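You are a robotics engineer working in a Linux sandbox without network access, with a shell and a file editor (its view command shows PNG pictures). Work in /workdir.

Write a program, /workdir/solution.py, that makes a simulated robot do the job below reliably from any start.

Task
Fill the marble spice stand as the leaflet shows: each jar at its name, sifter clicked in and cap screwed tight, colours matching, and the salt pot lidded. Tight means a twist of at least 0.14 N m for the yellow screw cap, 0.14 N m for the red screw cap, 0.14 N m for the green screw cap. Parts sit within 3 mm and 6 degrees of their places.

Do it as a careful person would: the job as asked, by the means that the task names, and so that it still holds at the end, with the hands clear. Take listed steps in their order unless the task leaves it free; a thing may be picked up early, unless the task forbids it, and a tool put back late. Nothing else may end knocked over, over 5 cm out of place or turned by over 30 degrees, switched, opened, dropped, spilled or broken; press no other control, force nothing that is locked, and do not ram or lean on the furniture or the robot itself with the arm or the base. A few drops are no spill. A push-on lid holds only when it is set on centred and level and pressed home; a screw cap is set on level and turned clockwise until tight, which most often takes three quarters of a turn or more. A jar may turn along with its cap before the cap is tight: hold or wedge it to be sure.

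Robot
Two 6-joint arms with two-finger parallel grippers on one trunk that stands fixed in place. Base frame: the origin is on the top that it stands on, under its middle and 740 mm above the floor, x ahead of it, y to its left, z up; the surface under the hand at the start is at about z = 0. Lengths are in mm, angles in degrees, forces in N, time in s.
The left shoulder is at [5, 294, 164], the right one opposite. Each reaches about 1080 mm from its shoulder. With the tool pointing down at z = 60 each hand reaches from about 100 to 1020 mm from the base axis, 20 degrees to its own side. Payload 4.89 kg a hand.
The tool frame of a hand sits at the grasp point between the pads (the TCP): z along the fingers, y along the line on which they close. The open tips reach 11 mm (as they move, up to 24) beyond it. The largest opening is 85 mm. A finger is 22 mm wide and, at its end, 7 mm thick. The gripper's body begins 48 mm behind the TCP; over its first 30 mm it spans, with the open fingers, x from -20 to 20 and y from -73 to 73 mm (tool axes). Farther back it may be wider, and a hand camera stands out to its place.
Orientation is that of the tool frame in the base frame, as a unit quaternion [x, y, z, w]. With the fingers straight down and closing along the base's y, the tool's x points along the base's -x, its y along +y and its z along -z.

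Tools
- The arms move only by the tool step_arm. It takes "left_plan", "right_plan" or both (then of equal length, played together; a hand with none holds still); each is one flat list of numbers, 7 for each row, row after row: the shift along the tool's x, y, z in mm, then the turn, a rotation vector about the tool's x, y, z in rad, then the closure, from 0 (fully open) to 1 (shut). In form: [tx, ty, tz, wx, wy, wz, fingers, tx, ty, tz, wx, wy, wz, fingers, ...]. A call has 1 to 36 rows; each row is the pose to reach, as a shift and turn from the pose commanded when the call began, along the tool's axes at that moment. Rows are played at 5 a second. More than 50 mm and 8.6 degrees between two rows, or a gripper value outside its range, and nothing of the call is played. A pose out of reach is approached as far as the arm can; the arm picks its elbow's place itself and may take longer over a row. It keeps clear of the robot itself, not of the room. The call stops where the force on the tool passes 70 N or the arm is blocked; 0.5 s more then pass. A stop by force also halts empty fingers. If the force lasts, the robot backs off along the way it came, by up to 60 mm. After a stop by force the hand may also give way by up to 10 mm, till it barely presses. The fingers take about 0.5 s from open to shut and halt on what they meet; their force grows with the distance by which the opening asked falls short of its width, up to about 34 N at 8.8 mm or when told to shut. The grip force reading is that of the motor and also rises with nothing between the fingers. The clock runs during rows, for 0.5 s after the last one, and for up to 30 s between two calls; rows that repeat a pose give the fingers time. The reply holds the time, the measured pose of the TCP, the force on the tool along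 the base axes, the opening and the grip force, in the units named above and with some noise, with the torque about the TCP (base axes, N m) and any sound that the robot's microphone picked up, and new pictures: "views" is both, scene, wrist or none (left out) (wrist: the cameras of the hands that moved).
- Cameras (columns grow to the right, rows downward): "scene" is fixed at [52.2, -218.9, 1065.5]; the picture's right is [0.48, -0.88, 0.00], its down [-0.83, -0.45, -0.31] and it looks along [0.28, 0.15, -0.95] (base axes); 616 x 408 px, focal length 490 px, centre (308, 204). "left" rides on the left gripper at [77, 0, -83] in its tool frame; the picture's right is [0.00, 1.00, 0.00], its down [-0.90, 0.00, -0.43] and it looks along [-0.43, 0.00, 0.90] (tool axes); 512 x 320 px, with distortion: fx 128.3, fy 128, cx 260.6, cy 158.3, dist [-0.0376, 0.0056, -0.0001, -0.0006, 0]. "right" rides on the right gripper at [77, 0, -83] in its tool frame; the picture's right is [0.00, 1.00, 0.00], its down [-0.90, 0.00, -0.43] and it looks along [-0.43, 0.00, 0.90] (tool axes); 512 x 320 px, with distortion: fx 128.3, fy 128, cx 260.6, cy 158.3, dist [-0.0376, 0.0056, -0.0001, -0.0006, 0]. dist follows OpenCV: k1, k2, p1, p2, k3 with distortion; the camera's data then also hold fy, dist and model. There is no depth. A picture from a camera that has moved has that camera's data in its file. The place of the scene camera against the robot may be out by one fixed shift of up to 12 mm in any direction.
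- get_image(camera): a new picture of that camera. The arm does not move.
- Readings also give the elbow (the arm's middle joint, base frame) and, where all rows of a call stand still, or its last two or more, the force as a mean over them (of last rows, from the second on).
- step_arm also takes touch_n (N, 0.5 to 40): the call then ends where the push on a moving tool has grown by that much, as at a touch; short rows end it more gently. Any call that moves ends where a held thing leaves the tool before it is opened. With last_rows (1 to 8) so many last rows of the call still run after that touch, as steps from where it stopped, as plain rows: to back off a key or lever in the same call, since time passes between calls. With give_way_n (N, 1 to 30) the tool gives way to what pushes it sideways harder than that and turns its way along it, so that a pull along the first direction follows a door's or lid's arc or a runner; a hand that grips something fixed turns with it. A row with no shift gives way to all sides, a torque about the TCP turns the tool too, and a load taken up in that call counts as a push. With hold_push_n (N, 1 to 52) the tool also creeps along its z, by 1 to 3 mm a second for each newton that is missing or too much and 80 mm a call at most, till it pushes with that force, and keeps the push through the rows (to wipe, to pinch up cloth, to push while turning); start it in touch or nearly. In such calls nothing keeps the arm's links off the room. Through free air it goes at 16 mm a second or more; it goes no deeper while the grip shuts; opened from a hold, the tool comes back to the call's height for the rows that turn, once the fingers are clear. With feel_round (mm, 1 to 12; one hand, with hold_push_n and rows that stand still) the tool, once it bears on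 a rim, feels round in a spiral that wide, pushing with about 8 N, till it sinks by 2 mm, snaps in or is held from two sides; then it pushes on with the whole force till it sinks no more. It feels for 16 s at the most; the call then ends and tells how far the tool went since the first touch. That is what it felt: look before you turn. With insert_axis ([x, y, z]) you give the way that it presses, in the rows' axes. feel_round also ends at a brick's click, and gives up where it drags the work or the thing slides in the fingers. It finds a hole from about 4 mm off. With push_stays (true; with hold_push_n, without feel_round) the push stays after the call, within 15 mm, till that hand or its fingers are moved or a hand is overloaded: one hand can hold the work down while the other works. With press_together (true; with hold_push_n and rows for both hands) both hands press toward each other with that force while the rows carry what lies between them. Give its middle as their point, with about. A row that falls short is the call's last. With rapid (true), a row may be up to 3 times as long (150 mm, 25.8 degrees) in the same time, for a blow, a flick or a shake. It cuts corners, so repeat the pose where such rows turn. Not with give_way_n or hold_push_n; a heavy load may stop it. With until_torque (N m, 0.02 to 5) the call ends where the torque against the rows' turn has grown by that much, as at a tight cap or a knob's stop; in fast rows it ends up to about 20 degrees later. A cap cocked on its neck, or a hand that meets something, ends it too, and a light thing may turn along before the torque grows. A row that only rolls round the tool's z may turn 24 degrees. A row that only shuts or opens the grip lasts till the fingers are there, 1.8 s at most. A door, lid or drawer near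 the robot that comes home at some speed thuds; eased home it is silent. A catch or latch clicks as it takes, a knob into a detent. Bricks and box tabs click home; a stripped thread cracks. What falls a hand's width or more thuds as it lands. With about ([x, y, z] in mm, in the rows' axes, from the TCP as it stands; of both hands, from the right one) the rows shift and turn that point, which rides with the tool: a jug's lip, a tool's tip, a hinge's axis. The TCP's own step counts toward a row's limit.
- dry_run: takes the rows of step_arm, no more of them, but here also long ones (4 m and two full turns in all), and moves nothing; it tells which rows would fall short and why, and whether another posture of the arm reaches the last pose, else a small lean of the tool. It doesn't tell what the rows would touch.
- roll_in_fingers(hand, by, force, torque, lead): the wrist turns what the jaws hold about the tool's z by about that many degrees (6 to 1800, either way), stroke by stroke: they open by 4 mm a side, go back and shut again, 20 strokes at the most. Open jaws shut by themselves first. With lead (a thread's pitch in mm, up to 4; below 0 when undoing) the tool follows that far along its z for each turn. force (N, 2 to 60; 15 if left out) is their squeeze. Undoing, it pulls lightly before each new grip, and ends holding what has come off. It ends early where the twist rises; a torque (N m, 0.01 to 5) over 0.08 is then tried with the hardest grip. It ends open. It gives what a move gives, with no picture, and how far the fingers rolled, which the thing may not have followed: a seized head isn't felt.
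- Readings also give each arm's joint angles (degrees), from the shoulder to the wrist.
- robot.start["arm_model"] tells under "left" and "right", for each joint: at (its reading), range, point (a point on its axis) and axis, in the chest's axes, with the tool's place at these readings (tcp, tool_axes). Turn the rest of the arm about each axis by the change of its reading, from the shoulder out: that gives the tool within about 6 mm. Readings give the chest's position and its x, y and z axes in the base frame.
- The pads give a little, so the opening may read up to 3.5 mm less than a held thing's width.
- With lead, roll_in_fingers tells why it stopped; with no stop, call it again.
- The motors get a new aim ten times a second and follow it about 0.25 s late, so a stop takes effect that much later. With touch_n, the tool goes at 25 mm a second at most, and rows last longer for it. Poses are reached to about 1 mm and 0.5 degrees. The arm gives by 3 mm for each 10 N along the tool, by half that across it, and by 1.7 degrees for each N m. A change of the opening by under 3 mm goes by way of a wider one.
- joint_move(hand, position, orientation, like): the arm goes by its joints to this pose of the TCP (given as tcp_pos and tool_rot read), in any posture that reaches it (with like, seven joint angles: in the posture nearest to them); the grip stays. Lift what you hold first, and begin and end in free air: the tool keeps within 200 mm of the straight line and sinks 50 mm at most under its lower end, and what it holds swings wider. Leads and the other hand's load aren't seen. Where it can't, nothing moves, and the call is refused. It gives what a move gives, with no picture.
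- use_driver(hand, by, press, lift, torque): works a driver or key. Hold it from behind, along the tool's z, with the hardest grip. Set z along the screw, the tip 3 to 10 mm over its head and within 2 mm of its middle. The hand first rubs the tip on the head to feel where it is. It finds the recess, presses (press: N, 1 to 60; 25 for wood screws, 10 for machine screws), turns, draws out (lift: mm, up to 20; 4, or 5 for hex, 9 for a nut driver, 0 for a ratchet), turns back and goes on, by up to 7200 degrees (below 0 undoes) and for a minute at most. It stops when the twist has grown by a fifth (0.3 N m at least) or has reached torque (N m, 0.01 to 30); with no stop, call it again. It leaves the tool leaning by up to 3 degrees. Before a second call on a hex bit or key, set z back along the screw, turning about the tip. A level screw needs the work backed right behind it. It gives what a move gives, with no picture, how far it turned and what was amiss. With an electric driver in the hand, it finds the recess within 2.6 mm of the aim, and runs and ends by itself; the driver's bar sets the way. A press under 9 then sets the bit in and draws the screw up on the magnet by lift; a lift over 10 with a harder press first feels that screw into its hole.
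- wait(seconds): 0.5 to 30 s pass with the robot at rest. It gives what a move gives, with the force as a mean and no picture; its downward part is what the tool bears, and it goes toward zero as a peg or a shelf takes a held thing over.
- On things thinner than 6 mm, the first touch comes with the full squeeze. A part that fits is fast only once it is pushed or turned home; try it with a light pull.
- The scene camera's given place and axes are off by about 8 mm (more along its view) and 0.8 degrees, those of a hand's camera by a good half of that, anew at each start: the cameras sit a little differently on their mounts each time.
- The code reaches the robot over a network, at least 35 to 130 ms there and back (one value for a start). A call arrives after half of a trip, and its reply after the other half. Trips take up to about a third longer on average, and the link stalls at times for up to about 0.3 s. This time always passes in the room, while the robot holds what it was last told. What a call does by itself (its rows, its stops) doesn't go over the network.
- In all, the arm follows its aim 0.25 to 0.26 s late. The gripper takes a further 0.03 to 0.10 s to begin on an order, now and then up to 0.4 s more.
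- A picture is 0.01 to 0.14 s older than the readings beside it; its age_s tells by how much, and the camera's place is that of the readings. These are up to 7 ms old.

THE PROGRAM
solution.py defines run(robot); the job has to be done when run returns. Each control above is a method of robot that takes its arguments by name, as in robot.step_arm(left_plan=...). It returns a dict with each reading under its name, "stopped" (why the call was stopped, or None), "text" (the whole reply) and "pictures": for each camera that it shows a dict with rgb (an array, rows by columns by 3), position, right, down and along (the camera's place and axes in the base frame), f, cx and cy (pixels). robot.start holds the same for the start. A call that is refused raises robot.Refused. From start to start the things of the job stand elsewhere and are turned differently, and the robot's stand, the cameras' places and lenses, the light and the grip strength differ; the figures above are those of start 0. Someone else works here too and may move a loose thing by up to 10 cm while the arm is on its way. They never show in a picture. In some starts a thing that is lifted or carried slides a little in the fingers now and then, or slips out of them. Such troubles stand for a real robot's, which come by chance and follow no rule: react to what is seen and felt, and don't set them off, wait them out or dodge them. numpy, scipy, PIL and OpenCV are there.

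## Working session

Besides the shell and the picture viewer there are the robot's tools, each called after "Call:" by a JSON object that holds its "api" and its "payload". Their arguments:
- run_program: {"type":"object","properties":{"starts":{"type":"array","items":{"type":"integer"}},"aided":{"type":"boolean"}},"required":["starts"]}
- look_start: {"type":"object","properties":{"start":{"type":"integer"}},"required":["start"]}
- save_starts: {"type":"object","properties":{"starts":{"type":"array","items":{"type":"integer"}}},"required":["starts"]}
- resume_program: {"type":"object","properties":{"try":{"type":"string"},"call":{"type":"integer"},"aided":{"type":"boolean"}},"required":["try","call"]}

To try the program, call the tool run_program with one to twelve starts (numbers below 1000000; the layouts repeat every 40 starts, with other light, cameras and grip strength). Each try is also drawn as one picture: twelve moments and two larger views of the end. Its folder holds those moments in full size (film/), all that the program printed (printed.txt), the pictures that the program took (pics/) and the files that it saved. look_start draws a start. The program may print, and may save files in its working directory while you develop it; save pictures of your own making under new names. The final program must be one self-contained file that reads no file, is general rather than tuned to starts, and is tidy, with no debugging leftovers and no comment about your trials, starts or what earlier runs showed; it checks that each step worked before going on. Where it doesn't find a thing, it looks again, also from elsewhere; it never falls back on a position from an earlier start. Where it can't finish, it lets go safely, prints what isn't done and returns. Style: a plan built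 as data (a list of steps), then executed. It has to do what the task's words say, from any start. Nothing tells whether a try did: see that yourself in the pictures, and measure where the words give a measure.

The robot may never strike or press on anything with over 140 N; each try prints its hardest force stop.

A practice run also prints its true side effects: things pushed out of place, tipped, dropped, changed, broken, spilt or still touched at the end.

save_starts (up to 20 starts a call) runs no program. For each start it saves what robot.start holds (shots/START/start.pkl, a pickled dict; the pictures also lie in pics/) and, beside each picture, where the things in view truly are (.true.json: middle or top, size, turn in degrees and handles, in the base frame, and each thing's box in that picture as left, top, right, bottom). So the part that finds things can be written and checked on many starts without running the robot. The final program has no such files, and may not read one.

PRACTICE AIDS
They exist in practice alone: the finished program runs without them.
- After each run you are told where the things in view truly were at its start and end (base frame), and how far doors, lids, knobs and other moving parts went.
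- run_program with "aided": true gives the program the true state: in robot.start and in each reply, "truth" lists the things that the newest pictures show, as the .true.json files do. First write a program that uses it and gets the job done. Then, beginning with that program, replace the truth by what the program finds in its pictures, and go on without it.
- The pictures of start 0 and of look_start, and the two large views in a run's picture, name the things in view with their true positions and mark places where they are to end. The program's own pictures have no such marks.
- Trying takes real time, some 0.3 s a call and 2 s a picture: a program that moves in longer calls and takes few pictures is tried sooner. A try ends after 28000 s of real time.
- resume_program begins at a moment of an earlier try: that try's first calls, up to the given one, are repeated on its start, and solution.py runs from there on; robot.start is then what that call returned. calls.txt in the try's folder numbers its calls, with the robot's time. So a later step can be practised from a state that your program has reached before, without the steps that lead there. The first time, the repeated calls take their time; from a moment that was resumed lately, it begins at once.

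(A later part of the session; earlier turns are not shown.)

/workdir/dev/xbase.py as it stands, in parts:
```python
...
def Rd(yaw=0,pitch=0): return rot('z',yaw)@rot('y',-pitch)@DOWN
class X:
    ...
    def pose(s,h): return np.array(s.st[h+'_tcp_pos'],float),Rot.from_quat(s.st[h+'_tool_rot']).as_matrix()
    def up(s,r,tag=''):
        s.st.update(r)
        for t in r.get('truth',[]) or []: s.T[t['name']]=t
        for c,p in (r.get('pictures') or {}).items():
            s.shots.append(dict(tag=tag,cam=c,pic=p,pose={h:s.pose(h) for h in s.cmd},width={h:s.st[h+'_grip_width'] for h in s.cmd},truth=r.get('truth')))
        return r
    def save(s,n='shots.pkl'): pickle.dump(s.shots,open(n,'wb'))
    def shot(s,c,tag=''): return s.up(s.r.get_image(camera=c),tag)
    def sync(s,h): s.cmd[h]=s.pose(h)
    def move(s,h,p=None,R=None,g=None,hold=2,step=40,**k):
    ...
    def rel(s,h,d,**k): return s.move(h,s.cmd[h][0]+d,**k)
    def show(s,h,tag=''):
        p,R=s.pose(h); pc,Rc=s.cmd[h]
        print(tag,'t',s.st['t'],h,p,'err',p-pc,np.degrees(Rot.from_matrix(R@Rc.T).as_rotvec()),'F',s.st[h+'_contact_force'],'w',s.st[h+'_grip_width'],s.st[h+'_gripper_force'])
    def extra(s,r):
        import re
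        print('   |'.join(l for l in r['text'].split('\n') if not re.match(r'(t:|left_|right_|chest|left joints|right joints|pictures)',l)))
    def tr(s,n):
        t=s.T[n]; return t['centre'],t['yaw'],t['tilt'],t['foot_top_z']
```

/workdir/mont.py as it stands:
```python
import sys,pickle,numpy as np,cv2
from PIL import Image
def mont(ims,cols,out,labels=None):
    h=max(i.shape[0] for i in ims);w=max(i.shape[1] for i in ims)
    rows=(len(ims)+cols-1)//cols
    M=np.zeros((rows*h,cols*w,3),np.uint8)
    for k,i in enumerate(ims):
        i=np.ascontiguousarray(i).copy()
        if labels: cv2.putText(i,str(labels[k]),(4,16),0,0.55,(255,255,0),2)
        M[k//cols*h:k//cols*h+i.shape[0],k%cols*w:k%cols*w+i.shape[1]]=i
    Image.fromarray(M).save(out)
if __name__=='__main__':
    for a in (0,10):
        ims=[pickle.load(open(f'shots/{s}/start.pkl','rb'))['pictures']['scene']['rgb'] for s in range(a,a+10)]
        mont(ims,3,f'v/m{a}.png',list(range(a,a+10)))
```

```bash
cd /workdir; d=$(ls -d runs/* | tail -1); head -32 $d/printed.txt
```

```text
go t 3.5 left [351.  -22.6 154.9] err [-0.91  2.65  2.44] [ 0.18 -0.18  0.14] F [0.5, 0.8, -0.4] w 85.0 0.1
wait t 6.1 left [351.1 -22.5 155.1] err [-0.81  2.75  2.64] [ 0.18 -0.18  0.14] F [-0.4, 0.6, -0.1] w 85.0 0.1
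hold t 8.5 left [351.1 -22.5 155.1] err [-0.81  2.75  2.64] [ 0.18 -0.18  0.14] F [-0.5, -0.5, 0.6] w 85.0 0.1
   corr [ 0.81 -2.75 -2.64] -> [-0.21 -0.65 -0.36]
   corr [0.21 0.65 0.36] -> [-0.21 -0.55 -0.46]
   corr [0.21 0.55 0.46] -> [ 0.99 -1.05 -0.36]
   corr [-0.99  1.05  0.36] -> [ 0.59 -0.15 -0.46]
   down [ -0.11   1.35 -10.66]
   down [ -0.01   0.35 -20.76]
   down [ -0.51  -0.05 -30.86]
go t 17.9 left [380.1 130.1 185.8] err [-0.02  1.04 -0.6 ] [-0.24  0.08 -0.06] F [1.3, -0.2, 0.0] w 85.0 0.1
wait t 20.5 left [380.2 130.  185.8] err [ 0.08  0.94 -0.6 ] [-0.24  0.08 -0.06] F [-0.5, -0.5, -0.7] w 85.0 0.1
hold t 22.9 left [380.2 130.  185.8] err [ 0.08  0.94 -0.6 ] [-0.24  0.08 -0.06] F [0.0, -0.4, 0.2] w 85.0 0.1
   corr [-0.08 -0.94  0.6 ] -> [ 0.08 -0.16  0.7 ]
   corr [-0.08  0.16 -0.7 ] -> [ 0.08 -0.26 -0.5 ]
   corr [-0.08  0.26  0.5 ] -> [-0.12 -0.16  0.6 ]
   corr [ 0.12  0.16 -0.6 ] -> [-0.52  0.94  0.4 ]
   down [ -0.62   0.34 -10.8 ]
   down [ -0.62  -2.06 -19.7 ]
   down [ -1.32  -0.56 -29.9 ]
go t 33.5 left [337.4 134.7 198.5] err [ 0.42  0.28 -0.45] [-0.04 -0.11  0.05] F [-0.1, -1.0, -0.4] w 85.0 0.0
   corr [-0.42 -0.28  0.45] -> [-0.38 -0.02  0.55]
   corr [ 0.38  0.02 -0.55] -> [ 0.32  0.28 -0.35]
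   corr [-0.32 -0.28  0.35] -> [-0.38 -0.22  0.35]
   corr [ 0.38  0.22 -0.35] -> [0.52 0.28 0.65]
   down [ 1.32 -1.02 -9.55]
   down [  1.22  -1.12 -18.85]
   down [  1.02  -0.62 -28.65]
go t 42.5 left [385.7 -80.  192.8] err [-1.48  1.94 -0.98] [-0.14 -0.09 -0.29] F [-0.3, 0.1, -0.6] w 85.0 0.0
   corr [ 1.48 -1.94  0.98] -> [ 1.02 -0.76  0.62]
   corr [-1.02  0.76 -0.62] -> [-0.08 -0.96  0.62]
   corr [ 0.08  0.96 -0.62] -> [ 0.52  0.14 -0.38]
```

```bash
cd /workdir; cat > dev/kin0.py <<'E'
import numpy as np
def ik(side,p,R):
    m=np.array([1,-1 if side=='left' else 1,1.])
    p=np.array(p)*m; z=R[:,2]*m; x=R[:,0]*m
    W=p-242*z-[60,-420,164]
    r=np.hypot(W[0],W[1])
    if r<134: return None
    q1=np.arctan2(W[1],W[0])-np.arcsin(134/r)
    a=np.array([np.cos(q1),np.sin(q1),0]); n=np.array([-a[1],a[0],0]); up=np.array([0,0,1.])
    u=np.cross(z,n); s=np.linalg.norm(u); u/=s
    q6=np.arctan2(s,z@n)
    V=W-100*u; h,v=V@a,V[2]; d=np.hypot(h,v)
    c=(d*d-425**2-392**2)/(2*425*392)
    if abs(c)>1: return None
    q4=np.arccos(c); q2=np.arctan2(h,v)-np.arctan2(392*np.sin(q4),425+392*np.cos(q4))
    q5=q2+q4+np.arctan2(u[2],u@a)
    q7=np.arctan2(np.cross(-u,x)@z,-u@x)
    return np.degrees([q1,q2,q4,q5,q6,q7])
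E
cd dev; python3 -c "
from kin0 import *
import pickle
from scipy.spatial.transform import Rotation as Rot
np.set_printoptions(precision=1,suppress=True)
for s in (0,5,19):
    d=pickle.load(open(f'../shots/{s}/start.pkl','rb'))
    for h in ('left','right'):
        print(h,ik(h,d[h+'_tcp_pos'],Rot.from_quat(d[h+'_tool_rot']).as_matrix()),d[h+'_joint angles'])
print(ik('left',[528.8, -17.4, 263.0],Rot.from_quat([0.002, 0.985, -0.001, 0.172]).as_matrix()))
from xbase import Rd
for p in (60,80): print(ik('left',[380,-80,280],Rd(-90,p)))
"; grep -A6 "^t: 3.1" ../runs/004_start0/printed.txt -A8| grep joint
```

```text
left [23.6 15.2 78.6 93.8 90.  23.6] [23.6, 15.2, 0.0, 78.6, 93.8, 90.0, 23.6]
right [-18.2 -18.2 118.8 100.6  90.1 -18.3] [-18.2, -18.2, 0.0, 118.8, 100.6, 90.1, -18.2]
left [26.9 18.9 72.1 91.  90.  26.9] [26.9, 18.9, 0.0, 72.0, 91.0, 90.0, 27.0]
right [-66.7 -13.6 107.7  94.1  90.  -66.7] [-66.8, -13.6, 0.0, 107.7, 94.0, 90.0, -66.8]
left [ 18.6 -20.5 108.9  88.4  90.   18.6] [18.6, -20.5, 0.0, 108.9, 88.4, 90.0, 18.6]
right [  0.5  -4.1 105.  100.9  90.    0.5] [0.5, -4.1, 0.0, 105.0, 100.9, 90.0, 0.5]
[ 35.2  13.2  93.9 123.6 101.1  33.3]
[ 24.16   3.16 125.56 164.05  37.8  -48.1 ]
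[ 20.36  19.06 129.06 211.24  22.59 -25.08]
left_joint angles: [35.2, 13.2, 0.0, 93.9, 123.6, 101.2, 33.4]
```

```bash
cd /workdir; cat >> dev/xbase.py <<'E'
def fine(x,h,tgt,n=3,tol=.6):
    for i in range(n):
        e=np.array(tgt)-x.pose(h)[0]
        if np.abs(e).max()<tol: break
        x.rel(h,e,hold=1)
def G(w): return 1-w/85
def slot(x,i):
    t=x.T['marble spice stand']; a=np.radians(t['yaw']); u=np.array([np.cos(a),np.sin(a),0]); v=np.array([-u[1],u[0],0])
    return np.array([*t['centre'][:2],0])+u*(i-1.5)*72+v*SLOT_V
SLOT_V=0
E
cat > dev/e3.py <<'E'
def run(robot):
    x=X(robot); t0=time.time()
    L,R='left','right'
    x.move(L,[380,120,300],Rd(-60,50)); x.move(L,[380,-40,280],Rd(-90,70))
    def touch(w):
        x.move(R,[330,-600,60],Rd(),g=G(w)); r=x.rel(R,[0,0,-60],touch_n=3,step=3); x.show(R,'touch w%d'%w); x.extra(r)
        x.up(robot.wait(seconds=1)); x.show(R,'  wait'); x.rel(R,[0,0,30])
    for w in (85,44,0): touch(w)
    x.move(R,[330,-600,120]); x.sync(R)
    for name,zt,w in (('red sifter',23+8+4,55),('red screw cap',22+8+6,62),('salt pot lid',24+8+17,40)):
        c=np.array(x.T[name]['centre'])
        x.move(R,[c[0],c[1],100],Rd(),g=G(w)); x.shot(R,name+' above')
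        x.move(R,[c[0],c[1],zt+15]); fine(x,R,[c[0],c[1],zt+15]); x.shot(R,name+' near')
        x.move(R,[c[0],c[1],zt]); fine(x,R,[c[0],c[1],zt]); x.shot(R,name+' at')
        r=x.move(R,g=1); x.show(R,name); x.extra(r); grasp=x.pose(R)[0]
        x.rel(R,[0,0,80]); x.shot(R,name+' held'); x.show(R,'held'); print(x.tr(name))
        x.move(R,[380,-140,270]); x.shot(L,name+' side')
        x.move(R,[380,-110,255]); x.shot(L,name+' side')
        x.move(R,[380,-110,300]); x.shot(L,name+' side')
        x.move(R,[c[0],c[1],100]); x.move(R,grasp+[0,0,1]); x.move(R,g=G(w)); x.rel(R,[0,0,80])
    x.move(R,[380,-250,300],Rd(60,50),g=0); x.move(R,[380,-100,280],Rd(90,70),g=0) if 0 else None
    x.move(L,[380,120,300],Rd(-60,50)); x.move(L,[407,250,200],Rd(-6))
    x.move(R,[380,-100,260],Rd(90,70),g=0)
    name='square paprika jar'; c=np.array(x.T[name]['centre'])
    x.move(L,[c[0],c[1],140],g=G(70)); x.shot(L,name+' above')
    x.move(L,[c[0],c[1],8+68]); fine(x,L,[c[0],c[1],8+68]); x.shot(L,name+' at')
    r=x.move(L,g=1); x.show(L,name); x.extra(r)
    x.rel(L,[0,0,130]); x.shot(L,name+' held'); x.show(L,'held'); print(x.tr(name))
    x.move(L,[380,-10,290],Rd(-90)); x.shot(R,name+' side')
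    x.move(L,[380,-30,290],Rd(0)); x.shot(R,name+' side')
    x.move(L,[380,-30,320],Rd(0)); x.shot(R,name+' side')
    x.move(R,[380,-350,300],Rd(60,50)); x.move(R,[380,-400,250],Rd())
    x.save(); print('real',time.time()-t0)
E
cat dev/xbase.py dev/e3.py > solution.py
```

```text
(no output)
```

Call:
{"api": "run_program", "payload": {"starts": [0], "aided": true}}

```text
start 0: the program ran to its end; ended at 136 s after 107 calls; force stops 0; side effects: sr jar paprika is still touched; picture: runs/007_start0/film.png
truly, at the start (base frame, mm): marble spice stand middle [336.0, -64.0, 20.0], turned -90.0 degrees; square turmeric jar middle [223.0, 188.0, 52.0], turned 41.0 degrees; square paprika jar middle [407.0, 250.0, 52.0], turned -96.0 degrees; square parsley jar middle [351.0, 338.0, 44.0], turned 156.0 degrees; salt pot middle [423.0, 104.0, 32.0], turned -140.0 degrees; salt pot lid middle [471.0, -383.0, 22.0], turned 53.0 degrees; yellow sifter middle [189.0, -426.0, 5.0], turned -175.0 degrees; yellow screw cap middle [393.0, -456.0, 18.0], turned 105.0 degrees; red sifter middle [304.0, -458.0, 13.0], turned 103.0 degrees; red screw cap middle [365.0, -302.0, 18.0], turned 111.0 degrees; green sifter middle [246.0, -289.0, 13.0], turned 143.0 degrees; green screw cap middle [365.0, -372.0, 18.0], turned 103.0 degrees; grey cap board middle [365.0, -372.0, 4.0], turned -77.0 degrees; spice stand leaflet middle [634.0, -93.0, 133.0], turned -90.0 degrees; beige jar board middle [331.0, 210.0, 4.0], turned -85.0 degrees; whiting steak middle [592.0, 359.0, 17.0], turned -84.0 degrees
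truly, at the end (base frame, mm): marble spice stand middle [336.0, -64.0, 20.0], turned -90.0 degrees; square turmeric jar middle [223.0, 188.0, 52.0], turned 41.0 degrees; square paprika jar middle [379.0, -28.0, 296.0], turned -90.0 degrees; square parsley jar middle [351.0, 338.0, 44.0], turned 156.0 degrees; salt pot middle [423.0, 104.0, 32.0], turned -140.0 degrees; salt pot lid middle [469.0, -379.0, 22.0], turned 53.0 degrees; yellow sifter middle [189.0, -426.0, 5.0], turned -175.0 degrees; yellow screw cap middle [393.0, -456.0, 18.0], turned 105.0 degrees; red sifter middle [305.0, -456.0, 13.0], turned 102.0 degrees; red screw cap middle [362.0, -301.0, 18.0], turned 111.0 degrees; green sifter middle [246.0, -289.0, 13.0], turned 143.0 degrees; green screw cap middle [365.0, -372.0, 18.0], turned 103.0 degrees; grey cap board middle [365.0, -372.0, 4.0], turned -77.0 degrees; spice stand leaflet middle [634.0, -93.0, 133.0], turned -90.0 degrees; beige jar board middle [331.0, 210.0, 4.0], turned -85.0 degrees
.1
stopped in row 19 (right hand): the force on the tool changed by as much as was asked; the commanded pose now lies on the row's line, as far along as the tool got
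  wait t 13.6 right [ 329.4 -600.3   10.6] err [0.  0.1 0. ] [0. 0. 0.] F [0.3, -0.8, 1.2] w 85.3 0.1
  STOP stopped in row 15 (right hand): the force on the tool changed by as much as was asked; the commanded pose now lies on the row's line, as far along as the tool got
touch w44 t 19.5 right [ 330.2 -599.5   21.8] err [0. 0. 0.] [0. 0. 0.] F [0.2, -0.6, 0.8] w 44.2 0.0
stopped in row 15 (right hand): the force on the tool changed by as much as was asked; the commanded pose now lies on the row's line, as far along as the tool got
  wait t 21.1 right [ 330.2 -599.5   21.8] err [0. 0. 0.] [0. 0. 0.] F [0.1, 0.1, 0.5] w 44.2 0.0
  STOP stopped in row 15 (right hand): the force on the tool changed by as much as was asked; the commanded pose now lies on the row's line, as far along as the tool got
touch w0 t 26.9 right [ 330.  -600.    23.9] err [0. 0. 0.] [0. 0. 0.] F [0.0, 0.4, 1.5] w 0.0 26.0
stopped in row 15 (right hand): the force on the tool changed by as much as was asked; the commanded pose now lies on the row's line, as far along as the tool got
  wait t 28.5 right [ 330.  -600.1   24.1] err [ 0.  -0.1  0.2] [0. 0. 0.] F [0.2, 0.5, 0.3] w 0.0 26.0
red sifter t 40.9 right [ 303.6 -457.9   34.6] err [-2.   2.  -1.9] [ 0.23 -0.23  0.11] F [-0.9, -0.4, 0.2] w 35.1 33.5

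held t 42.5 right [ 302.5 -458.4  116.5] err [-3.1  1.5  0. ] [ 0.23 -0.23  0.11] F [-0.6, -0.2, 0.6] w 35.1 33.4
([304.0, -458.0, 95.0], 103.0, 1, [90.0, 101.0])
red screw cap t 67.0 right [ 365.1 -302.    36.4] err [-1.3  0.5 -0.1] [ 0.23 -0.23  0.11] F [0.1, -0.1, -0.3] w 44.3 33.1

held t 68.6 right [ 363.6 -300.7  113.9] err [-2.8  1.8 -2.6] [ 0.23 -0.23  0.11] F [-0.1, -0.4, 0.5] w 44.3 33.9
([364.0, -301.0, 95.0], 111.0, 0, [86.0, 105.0])
salt pot lid t 90.1 right [ 471.2 -383.1   48.8] err [-3.3  2.2 -1.4] [ 0.23 -0.23  0.11] F [0.5, 0.6, 0.3] w 17.6 33.8

held t 91.5 right [ 471.7 -382.1  129.3] err [-2.8  3.2 -0.9] [ 0.23 -0.23  0.11] F [-0.6, 0.5, 0.1] w 17.6 34.4
([472.0, -382.0, 103.0], 52.0, 0, [88.0, 117.0])
square paprika jar t 121.1 left [406.7 249.7  76.3] err [-1.4  2.5  2. ] [-0.01 -0.23  0.16] F [0.4, 0.7, 0.2] w 44.0 33.1

held t 122.9 left [403.4 249.6 206.1] err [-4.7  2.4  1.8] [-0.01 -0.23  0.16] F [0.7, -0.7, 0.1] w 44.0 33.3
([403.0, 250.0, 182.0], -96.0, 0, [138.0, 226.0])
real 183.50124144554138
```

```bash
cd /workdir; d=$(ls -d runs/* | tail -1); head -14 $d/printed.txt;  python3 -c "
from mont import *
S=pickle.load(open('$d/shots.pkl','rb'))
L=[s for s in S if s['tag'].endswith(('side','held'))]
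ims=[cv2.resize(s['pic']['rgb'][60:230,170:350],None,fx=2.4,fy=2.4,interpolation=cv2.INTER_CUBIC) for s in L]
mont(ims,4,'v/a.png',[s['tag'] for s in L])
"
```

```text
  STOP stopped in row 19 (right hand): the force on the tool changed by as much as was asked; the commanded pose now lies on the row's line, as far along as the tool got
touch w85 t 12.0 right [ 329.4 -600.4   10.6] err [0. 0. 0.] [0. 0. 0.] F [-0.3, -0.6, 0.6] w 85.3 0.1
stopped in row 19 (right hand): the force on the tool changed by as much as was asked; the commanded pose now lies on the row's line, as far along as the tool got
  wait t 13.6 right [ 329.4 -600.3   10.6] err [0.  0.1 0. ] [0. 0. 0.] F [0.3, -0.8, 1.2] w 85.3 0.1
  STOP stopped in row 15 (right hand): the force on the tool changed by as much as was asked; the commanded pose now lies on the row's line, as far along as the tool got
touch w44 t 19.5 right [ 330.2 -599.5   21.8] err [0. 0. 0.] [0. 0. 0.] F [0.2, -0.6, 0.8] w 44.2 0.0
stopped in row 15 (right hand): the force on the tool changed by as much as was asked; the commanded pose now lies on the row's line, as far along as the tool got
  wait t 21.1 right [ 330.2 -599.5   21.8] err [0. 0. 0.] [0. 0. 0.] F [0.1, 0.1, 0.5] w 44.2 0.0
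  STOP stopped in row 15 (right hand): the force on the tool changed by as much as was asked; the commanded pose now lies on the row's line, as far along as the tool got
touch w0 t 26.9 right [ 330.  -600.    23.9] err [0. 0. 0.] [0. 0. 0.] F [0.0, 0.4, 1.5] w 0.0 26.0
stopped in row 15 (right hand): the force on the tool changed by as much as was asked; the commanded pose now lies on the row's line, as far along as the tool got
  wait t 28.5 right [ 330.  -600.1   24.1] err [ 0.  -0.1  0.2] [0. 0. 0.] F [0.2, 0.5, 0.3] w 0.0 26.0
red sifter t 40.9 right [ 303.6 -457.9   34.6] err [-2.   2.  -1.9] [ 0.23 -0.23  0.11] F [-0.9, -0.4, 0.2] w 35.1 33.5
```

View /workdir/v/a.png

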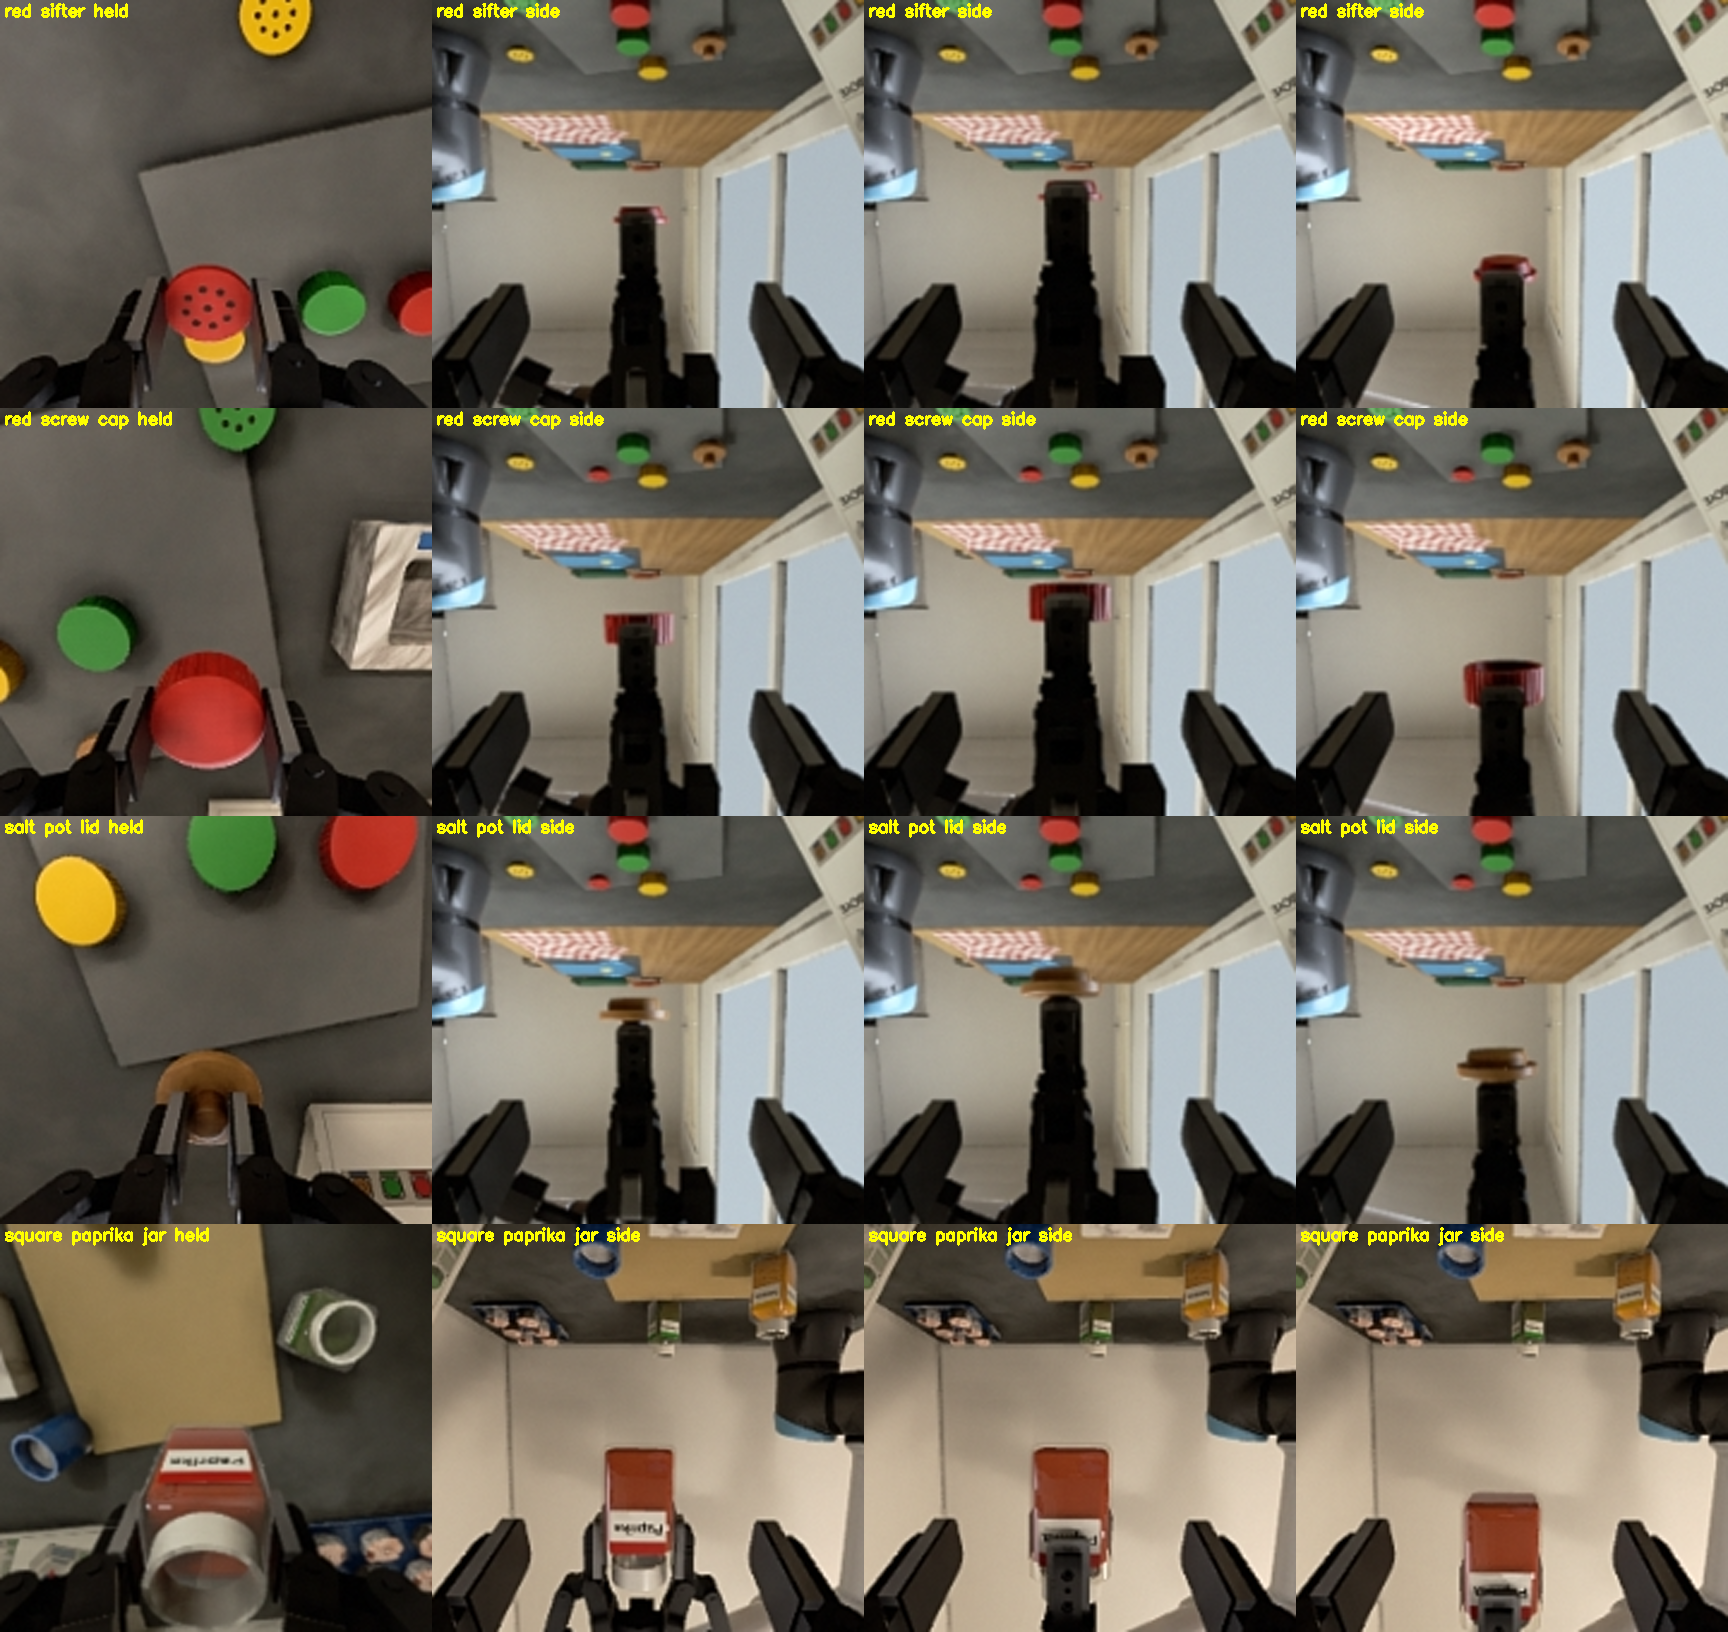

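```bash
cd /workdir
cat > dev/vis0.py <<'E'
import numpy as np,cv2,pickle
def proj(pic,P):
    Rm=np.array([pic['right'],pic['down'],pic['along']]); q=(np.asarray(P,float)-pic['position'])@Rm.T
    x=q[...,0]/q[...,2]; y=q[...,1]/q[...,2]
    if 'dist' in pic:
        k1,k2,p1,p2,k3=pic['dist']; r2=x*x+y*y; f=1+k1*r2+k2*r2*r2
        x,y=x*f+2*p1*x*y+p2*(r2+2*x*x),y*f+p1*(r2+2*y*y)+2*p2*x*y
    return np.stack([pic['f']*x+pic['cx'],pic.get('fy',pic['f'])*y+pic['cy']],-1)
def ortho(pic,c,u,v,w,h,s):
    a=(np.arange(int(w*s))+.5)/s-w/2; b=(np.arange(int(h*s))+.5)/s-h/2
    P=np.array(c,float)+a[None,:,None]*np.array(u)+b[:,None,None]*np.array(v)
    m=proj(pic,P).astype(np.float32)
    return cv2.remap(pic['rgb'],m[...,0],m[...,1],cv2.INTER_CUBIC)
E
python3 -c "
import sys; sys.path.insert(0,'dev')
from vis0 import *
from mont import mont
S=pickle.load(open('runs/005_start0/shots.pkl','rb'))
ims=[]
for i in (11,12,13,14,15):
    im=ortho(S[i]['pic'],[336,-64,40],[0,-1,0],[-1,0,0],340,110,4)
    for a in range(-160,161,10): cv2.line(im,(int((a+170)*4),0),(int((a+170)*4),14 if a%50 else 30),(0,255,255))
    for a in range(-50,51,10): cv2.line(im,(0,int((a+55)*4)),(14 if a%50 else 30,int((a+55)*4)),(0,255,255))
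    cv2.rectangle(im,(15*4,15*4),(325*4,95*4),(0,255,0))
    ims.append(im)
mont([ims[0],ims[1],ims[3]],1,'v/a.png')
"
```

```text
(no output)
```

View /workdir/v/a.png

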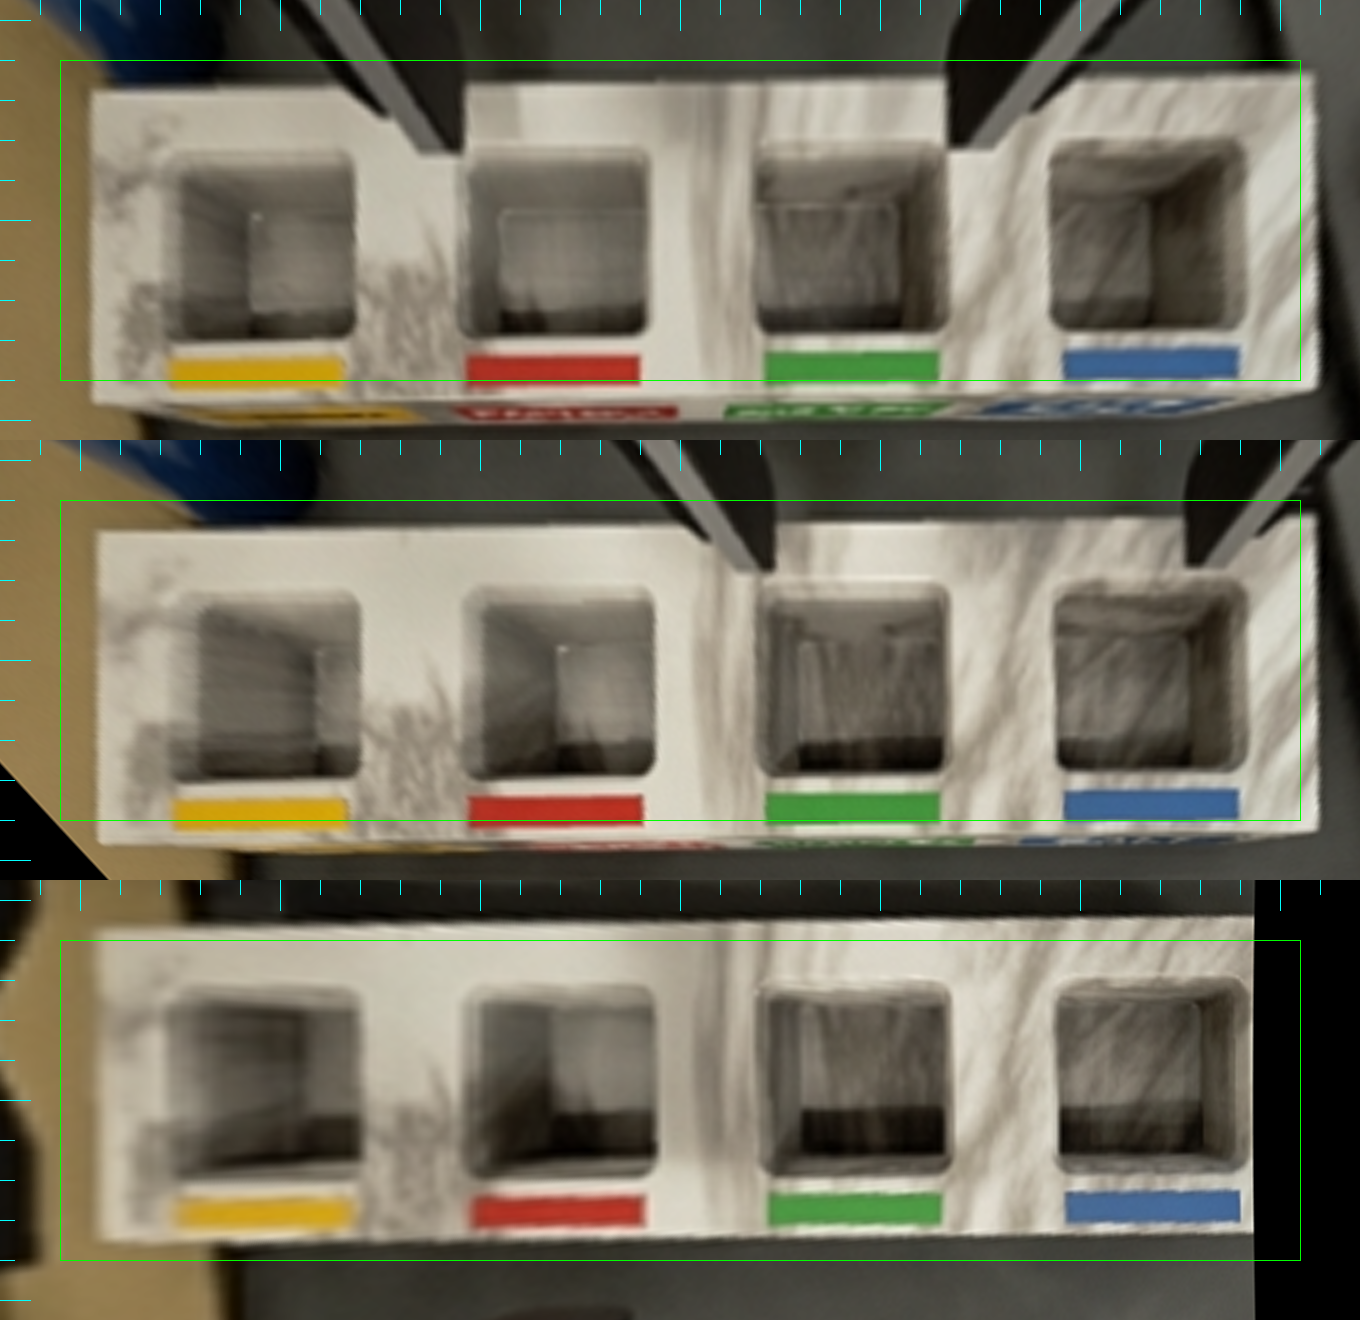

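```bash
cd /workdir; sed -i 's/(i-1.5)\*72/(i-1.5)*75/' dev/xbase.py; cat >> dev/xbase.py <<'E'
def goto(x,h,p,R=None,g=None,tol=.6,n=3):
    x.sync(h); x.move(h,p,R,g=g,hold=1)
    for i in range(n):
        e=np.array(p)-x.pose(h)[0]
        if np.abs(e).max()<tol: break
        x.sync(h); x.move(h,p,R,hold=1)
    x.sync(h)
def pick(x,h,name,dz,w,yaw=0,g=1):
    c=np.array(x.T[name]['centre']); Rr=Rd(yaw)
    goto(x,h,[c[0],c[1],170],Rr,g=G(w),n=0); x.shot(h,name+' above'); c=np.array(x.T[name]['centre'])
    goto(x,h,c+[0,0,dz+25],Rr,n=0); x.shot(h,name+' near'); goto(x,h,c+[0,0,dz],Rr)
    r=x.move(h,g=g); x.show(h,name); x.extra(r)
    x.rel(h,[0,0,190-c[2]-dz]); x.shot(h,name+' held'); off=np.array(x.T[name]['centre'])-x.pose(h)[0]; print(' off',off,x.tr(name))
    return off
E
cat > dev/e4.py <<'E'
def run(robot):
    x=X(robot); t0=time.time()
    L,R='left','right'
    goto(x,L,[400,200,300],Rd(),n=0)
    name='square paprika jar'; off=pick(x,L,name,24,70,-6)
    goto(x,L,slot(x,1)+[0,0,190],Rd(),n=0); x.shot(L,'jar over')
    s=slot(x,1)
    goto(x,L,s+[0,0,44+44]-off,Rd()); x.shot(L,'jar over')
    r=x.rel(L,[0,0,-50],touch_n=8,step=5); x.show(L,'jar in'); x.extra(r); x.shot(L,'jar in'); print(x.tr(name))
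    x.move(L,g=G(60)); x.rel(L,[0,0,60]); x.shot(L,'jar placed'); print(x.tr(name),s)
    goto(x,L,[380,250,250],Rd(),n=0)
    jar=np.array(x.T[name]['centre']); top=jar+[0,0,44]
    name='red sifter'; off=pick(x,R,name,23+1,55)
    goto(x,R,top+[0,0,40]-off,Rd(),n=0); x.shot(R,'sifter over')
    goto(x,R,top+[0,0,8]-off,Rd()); x.shot(R,'sifter over')
    r=x.rel(R,[0,0,-15],touch_n=4,step=2); x.show(R,'sifter in'); x.extra(r); x.shot(R,'sifter in'); print(x.tr(name))
    x.move(R,g=G(48)); x.rel(R,[0,0,25]); x.shot(R,'sifter placed'); print(x.tr(name))
    goto(x,R,top+[0,0,24+14],Rd(),g=1)
    r=x.rel(R,[0,0,-15],touch_n=3,step=2); x.show(R,'touch'); x.extra(r)
    for f in (8,15,25,35):
        r=x.move(R,hold=6,hold_push_n=f); x.show(R,'push%d'%f); x.extra(r)
    x.rel(R,[0,0,40]); x.move(R,g=G(60)); x.shot(R,'sifter pressed'); print(x.tr(name))
    x.rel(R,[0,0,30])
    name='red screw cap'; off=pick(x,R,name,22-2,62)
    goto(x,R,top+[0,0,40]-off,Rd(),n=0); x.shot(R,'cap over')
    goto(x,R,top+[0,0,16]-off,Rd()); x.shot(R,'cap over')
    r=x.rel(R,[0,0,-25],touch_n=4,step=2); x.show(R,'cap on'); x.extra(r); x.shot(R,'cap on'); print(x.tr(name))
    for i in range(2):
        r=x.up(robot.roll_in_fingers(hand=R,by=900,force=25,torque=0.25,lead=3)); x.sync(R); x.show(R,'roll'); x.extra(r); print([k for k in r if k not in robot.start])
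        x.shot(R,'cap rolled'); print(x.tr(name),x.tr('square paprika jar'),x.tr('marble spice stand'))
    x.g[R]=G(62); x.move(R); x.rel(R,[0,0,60]); x.shot(R,'cap done')
    goto(x,R,[400,-350,200],Rd(),n=0)
    x.save(); print('real',time.time()-t0)
E
cat dev/xbase.py dev/e4.py > solution.py
```

```text
(no output)
```

Call:
{"api": "run_program", "payload": {"starts": [0], "aided": true}}

```text
start 0: the program ran to its end; ended at 147 s after 83 calls; force stops 0; side effects: none; picture: runs/008_start0/film.png
truly, at the start (base frame, mm): marble spice stand middle [336.0, -64.0, 20.0], turned -90.0 degrees; square turmeric jar middle [223.0, 188.0, 52.0], turned 41.0 degrees; square paprika jar middle [407.0, 250.0, 52.0], turned -96.0 degrees; square parsley jar middle [351.0, 338.0, 44.0], turned 156.0 degrees; salt pot middle [423.0, 104.0, 32.0], turned -140.0 degrees; salt pot lid middle [471.0, -383.0, 22.0], turned 53.0 degrees; yellow sifter middle [189.0, -426.0, 5.0], turned -175.0 degrees; yellow screw cap middle [393.0, -456.0, 18.0], turned 105.0 degrees; red sifter middle [304.0, -458.0, 13.0], turned 103.0 degrees; red screw cap middle [365.0, -302.0, 18.0], turned 111.0 degrees; green sifter middle [246.0, -289.0, 13.0], turned 143.0 degrees; green screw cap middle [365.0, -372.0, 18.0], turned 103.0 degrees; grey cap board middle [365.0, -372.0, 4.0], turned -77.0 degrees; spice stand leaflet middle [634.0, -93.0, 133.0], turned -90.0 degrees; beige jar board middle [331.0, 210.0, 4.0], turned -85.0 degrees; whiting steak middle [592.0, 359.0, 17.0], turned -84.0 degrees
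truly, at the end (base frame, mm): marble spice stand middle [336.0, -64.0, 20.0], turned -90.0 degrees; square turmeric jar middle [223.0, 188.0, 52.0], turned 41.0 degrees; square paprika jar middle [336.0, -27.0, 58.0], turned -90.0 degrees; square parsley jar middle [351.0, 338.0, 44.0], turned 156.0 degrees; salt pot middle [423.0, 104.0, 32.0], turned -140.0 degrees; salt pot lid middle [471.0, -383.0, 22.0], turned 53.0 degrees; yellow sifter middle [189.0, -426.0, 5.0], turned -175.0 degrees; yellow screw cap middle [393.0, -456.0, 18.0], turned 105.0 degrees; red sifter middle [336.0, -27.0, 100.0], turned 103.0 degrees; red screw cap middle [336.0, -27.0, 100.0], turned -69.0 degrees; green sifter middle [246.0, -289.0, 13.0], turned 143.0 degrees; green screw cap middle [365.0, -372.0, 18.0], turned 103.0 degrees; grey cap board middle [365.0, -372.0, 4.0], turned -77.0 degrees; beige jar board middle [331.0, 210.0, 4.0], turned -85.0 degrees; whiting steak middle [592.0, 359.0, 17.0], turned -84.0 degrees; whiting steak middle [592.0, 424.0, 17.0], turned 95.0 degrees
, 107.0])
([336.0, -27.0, 102.0], 103.0, 0, [96.0, 107.0])
  STOP stopped in row 8 (right hand): the force on the tool changed by as much as was asked; the commanded pose now lies on the row's line, as far along as the tool got
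touch t 51.4 right [336.3 -24.8 129.3] err [0. 0. 0.] [0. 0. 0.] F [0.4, 0.1, 0.6] w 0.0 27.2
heard: snap   |stopped in row 8 (right hand): the force on the tool changed by as much as was asked; the commanded pose now lies on the row's line, as far along as the tool got
  STOP None
push8 t 53.4 right [336.6 -24.5 129.1] err [0. 0. 0.] [0. 0. 0.] F [-1.6, -1.3, 7.8] w 0.0 23.9

  STOP None
push15 t 55.4 right [336.6 -24.4 128.9] err [0. 0. 0.] [0. 0. 0.] F [-1.6, -1.1, 14.0] w 0.0 23.2

  STOP None
push25 t 57.3 right [336.6 -24.1 128.7] err [0. 0. 0.] [0. 0. 0.] F [-1.8, -2.5, 24.8] w 0.0 23.2

  STOP None
push35 t 59.4 right [336.8 -23.9 128.5] err [0. 0. 0.] [0. 0. 0.] F [-4.0, -4.0, 34.8] w 0.0 23.6

([337.0, -26.0, 100.0], 103.0, 0, [95.0, 105.0])
red screw cap t 72.7 right [ 364.7 -301.3   38. ] err [ 0.   0.  -0.1] [0.   0.11 0.  ] F [0.0, 0.7, -0.4] w 43.8 33.7

 off [  0.2   0.1 -19.8] ([362.0, -299.0, 170.0], 111.0, 1, [160.0, 180.0])
  STOP stopped in row 10 (right hand): the force on the tool changed by as much as was asked; the commanded pose now lies on the row's line, as far along as the tool got
cap on t 81.3 right [337.2 -25.5 125. ] err [0. 0. 0.] [0. 0. 0.] F [0.4, 0.6, 0.3] w 43.8 33.7
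stopped in row 10 (right hand): the force on the tool changed by as much as was asked; the commanded pose now lies on the row's line, as far along as the tool got
([338.0, -26.0, 105.0], 111.0, 1, [94.0, 115.0])
roll t 129.2 right [335.4 -27.1 121.5] err [0. 0. 0.] [0. 0. 0.] F [0.3, -0.4, 0.4] w 64.6 0.1
fingers rolled: 530.0   |strokes: 6   |stopped: the twist at the wrist rose to the torque asked for
['left_mean force', 'right_mean force', 'fingers rolled', 'strokes']
([336.0, -27.0, 100.0], -68.0, 0, [90.0, 110.0]) ([336.0, -27.0, 58.0], -90.0, 0, [14.0, 102.0]) ([336.0, -64.0, 20.0], -90.0, 0, [0.0, 40.0])
roll t 141.8 right [335.7 -27.1 122.4] err [0. 0. 0.] [0. 0. 0.] F [0.3, -0.7, 0.5] w 65.7 0.0
fingers rolled: 2.0   |strokes: 2   |stopped: the twist at the wrist rose to the torque asked for
['left_mean force', 'right_mean force', 'fingers rolled', 'strokes']
([336.0, -27.0, 100.0], -69.0, 0, [90.0, 110.0]) ([336.0, -27.0, 58.0], -90.0, 0, [14.0, 102.0]) ([336.0, -64.0, 20.0], -90.0, 0, [0.0, 40.0])
real 201.10760283470154
```

```bash
cd /workdir; d=$(ls -d runs/* | tail -1); grep -v "STOP" $d/printed.txt | grep . | head -28 | cut -c1-330
```

```text
square paprika jar t 10.2 left [406.5 249.9  76.4] err [ 0.  -0.1  0.2] [ 0.11 -0.01  0.  ] F [-0.8, -0.1, 3.0] w 44.1 33.4
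 off [  0.3   0.1 -24.6] ([406.0, 248.0, 166.0], -96.0, 0, [122.0, 210.0])
jar in t 20.7 left [335.8 -26.2  82.4] err [0. 0. 0.] [0. 0. 0.] F [-0.3, -0.4, 1.2] w 44.1 33.4
stopped in row 8 (left hand): the force on the tool changed by as much as was asked; the commanded pose now lies on the row's line, as far along as the tool got
([336.0, -26.0, 58.0], -90.0, 0, [14.0, 102.0])
([336.0, -26.0, 58.0], -90.0, 0, [14.0, 102.0]) [336.  -26.5   0. ]
red sifter t 34.9 right [ 304.9 -457.9   36.8] err [0. 0. 0.] [0. 0. 0.] F [0.4, -0.1, -0.3] w 35.4 33.7
 off [ -0.4  -0.4 -23.8] ([303.0, -457.0, 170.0], 103.0, 1, [165.0, 176.0])
sifter in t 45.1 right [337.2 -26.5 124.9] err [0. 0. 0.] [0. 0. 0.] F [0.3, 0.3, 1.0] w 35.4 34.1
stopped in row 8 (right hand): the force on the tool changed by as much as was asked; the commanded pose now lies on the row's line, as far along as the tool got
([337.0, -27.0, 101.0], 103.0, 0, [96.0, 107.0])
([336.0, -27.0, 102.0], 103.0, 0, [96.0, 107.0])
touch t 51.4 right [336.3 -24.8 129.3] err [0. 0. 0.] [0. 0. 0.] F [0.4, 0.1, 0.6] w 0.0 27.2
heard: snap   |stopped in row 8 (right hand): the force on the tool changed by as much as was asked; the commanded pose now lies on the row's line, as far along as the tool got
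push8 t 53.4 right [336.6 -24.5 129.1] err [0. 0. 0.] [0. 0. 0.] F [-1.6, -1.3, 7.8] w 0.0 23.9
push15 t 55.4 right [336.6 -24.4 128.9] err [0. 0. 0.] [0. 0. 0.] F [-1.6, -1.1, 14.0] w 0.0 23.2
push25 t 57.3 right [336.6 -24.1 128.7] err [0. 0. 0.] [0. 0. 0.] F [-1.8, -2.5, 24.8] w 0.0 23.2
push35 t 59.4 right [336.8 -23.9 128.5] err [0. 0. 0.] [0. 0. 0.] F [-4.0, -4.0, 34.8] w 0.0 23.6
([337.0, -26.0, 100.0], 103.0, 0, [95.0, 105.0])
red screw cap t 72.7 right [ 364.7 -301.3   38. ] err [ 0.   0.  -0.1] [0.   0.11 0.  ] F [0.0, 0.7, -0.4] w 43.8 33.7
 off [  0.2   0.1 -19.8] ([362.0, -299.0, 170.0], 111.0, 1, [160.0, 180.0])
cap on t 81.3 right [337.2 -25.5 125. ] err [0. 0. 0.] [0. 0. 0.] F [0.4, 0.6, 0.3] w 43.8 33.7
stopped in row 10 (right hand): the force on the tool changed by as much as was asked; the commanded pose now lies on the row's line, as far along as the tool got
([338.0, -26.0, 105.0], 111.0, 1, [94.0, 115.0])
roll t 129.2 right [335.4 -27.1 121.5] err [0. 0. 0.] [0. 0. 0.] F [0.3, -0.4, 0.4] w 64.6 0.1
fingers rolled: 530.0   |strokes: 6   |stopped: the twist at the wrist rose to the torque asked for
['left_mean force', 'right_mean force', 'fingers rolled', 'strokes']
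([336.0, -27.0, 100.0], -68.0, 0, [90.0, 110.0]) ([336.0, -27.0, 58.0], -90.0, 0, [14.0, 102.0]) ([336.0, -64.0, 20.0], -90.0, 0, [0.0, 40.0])
```

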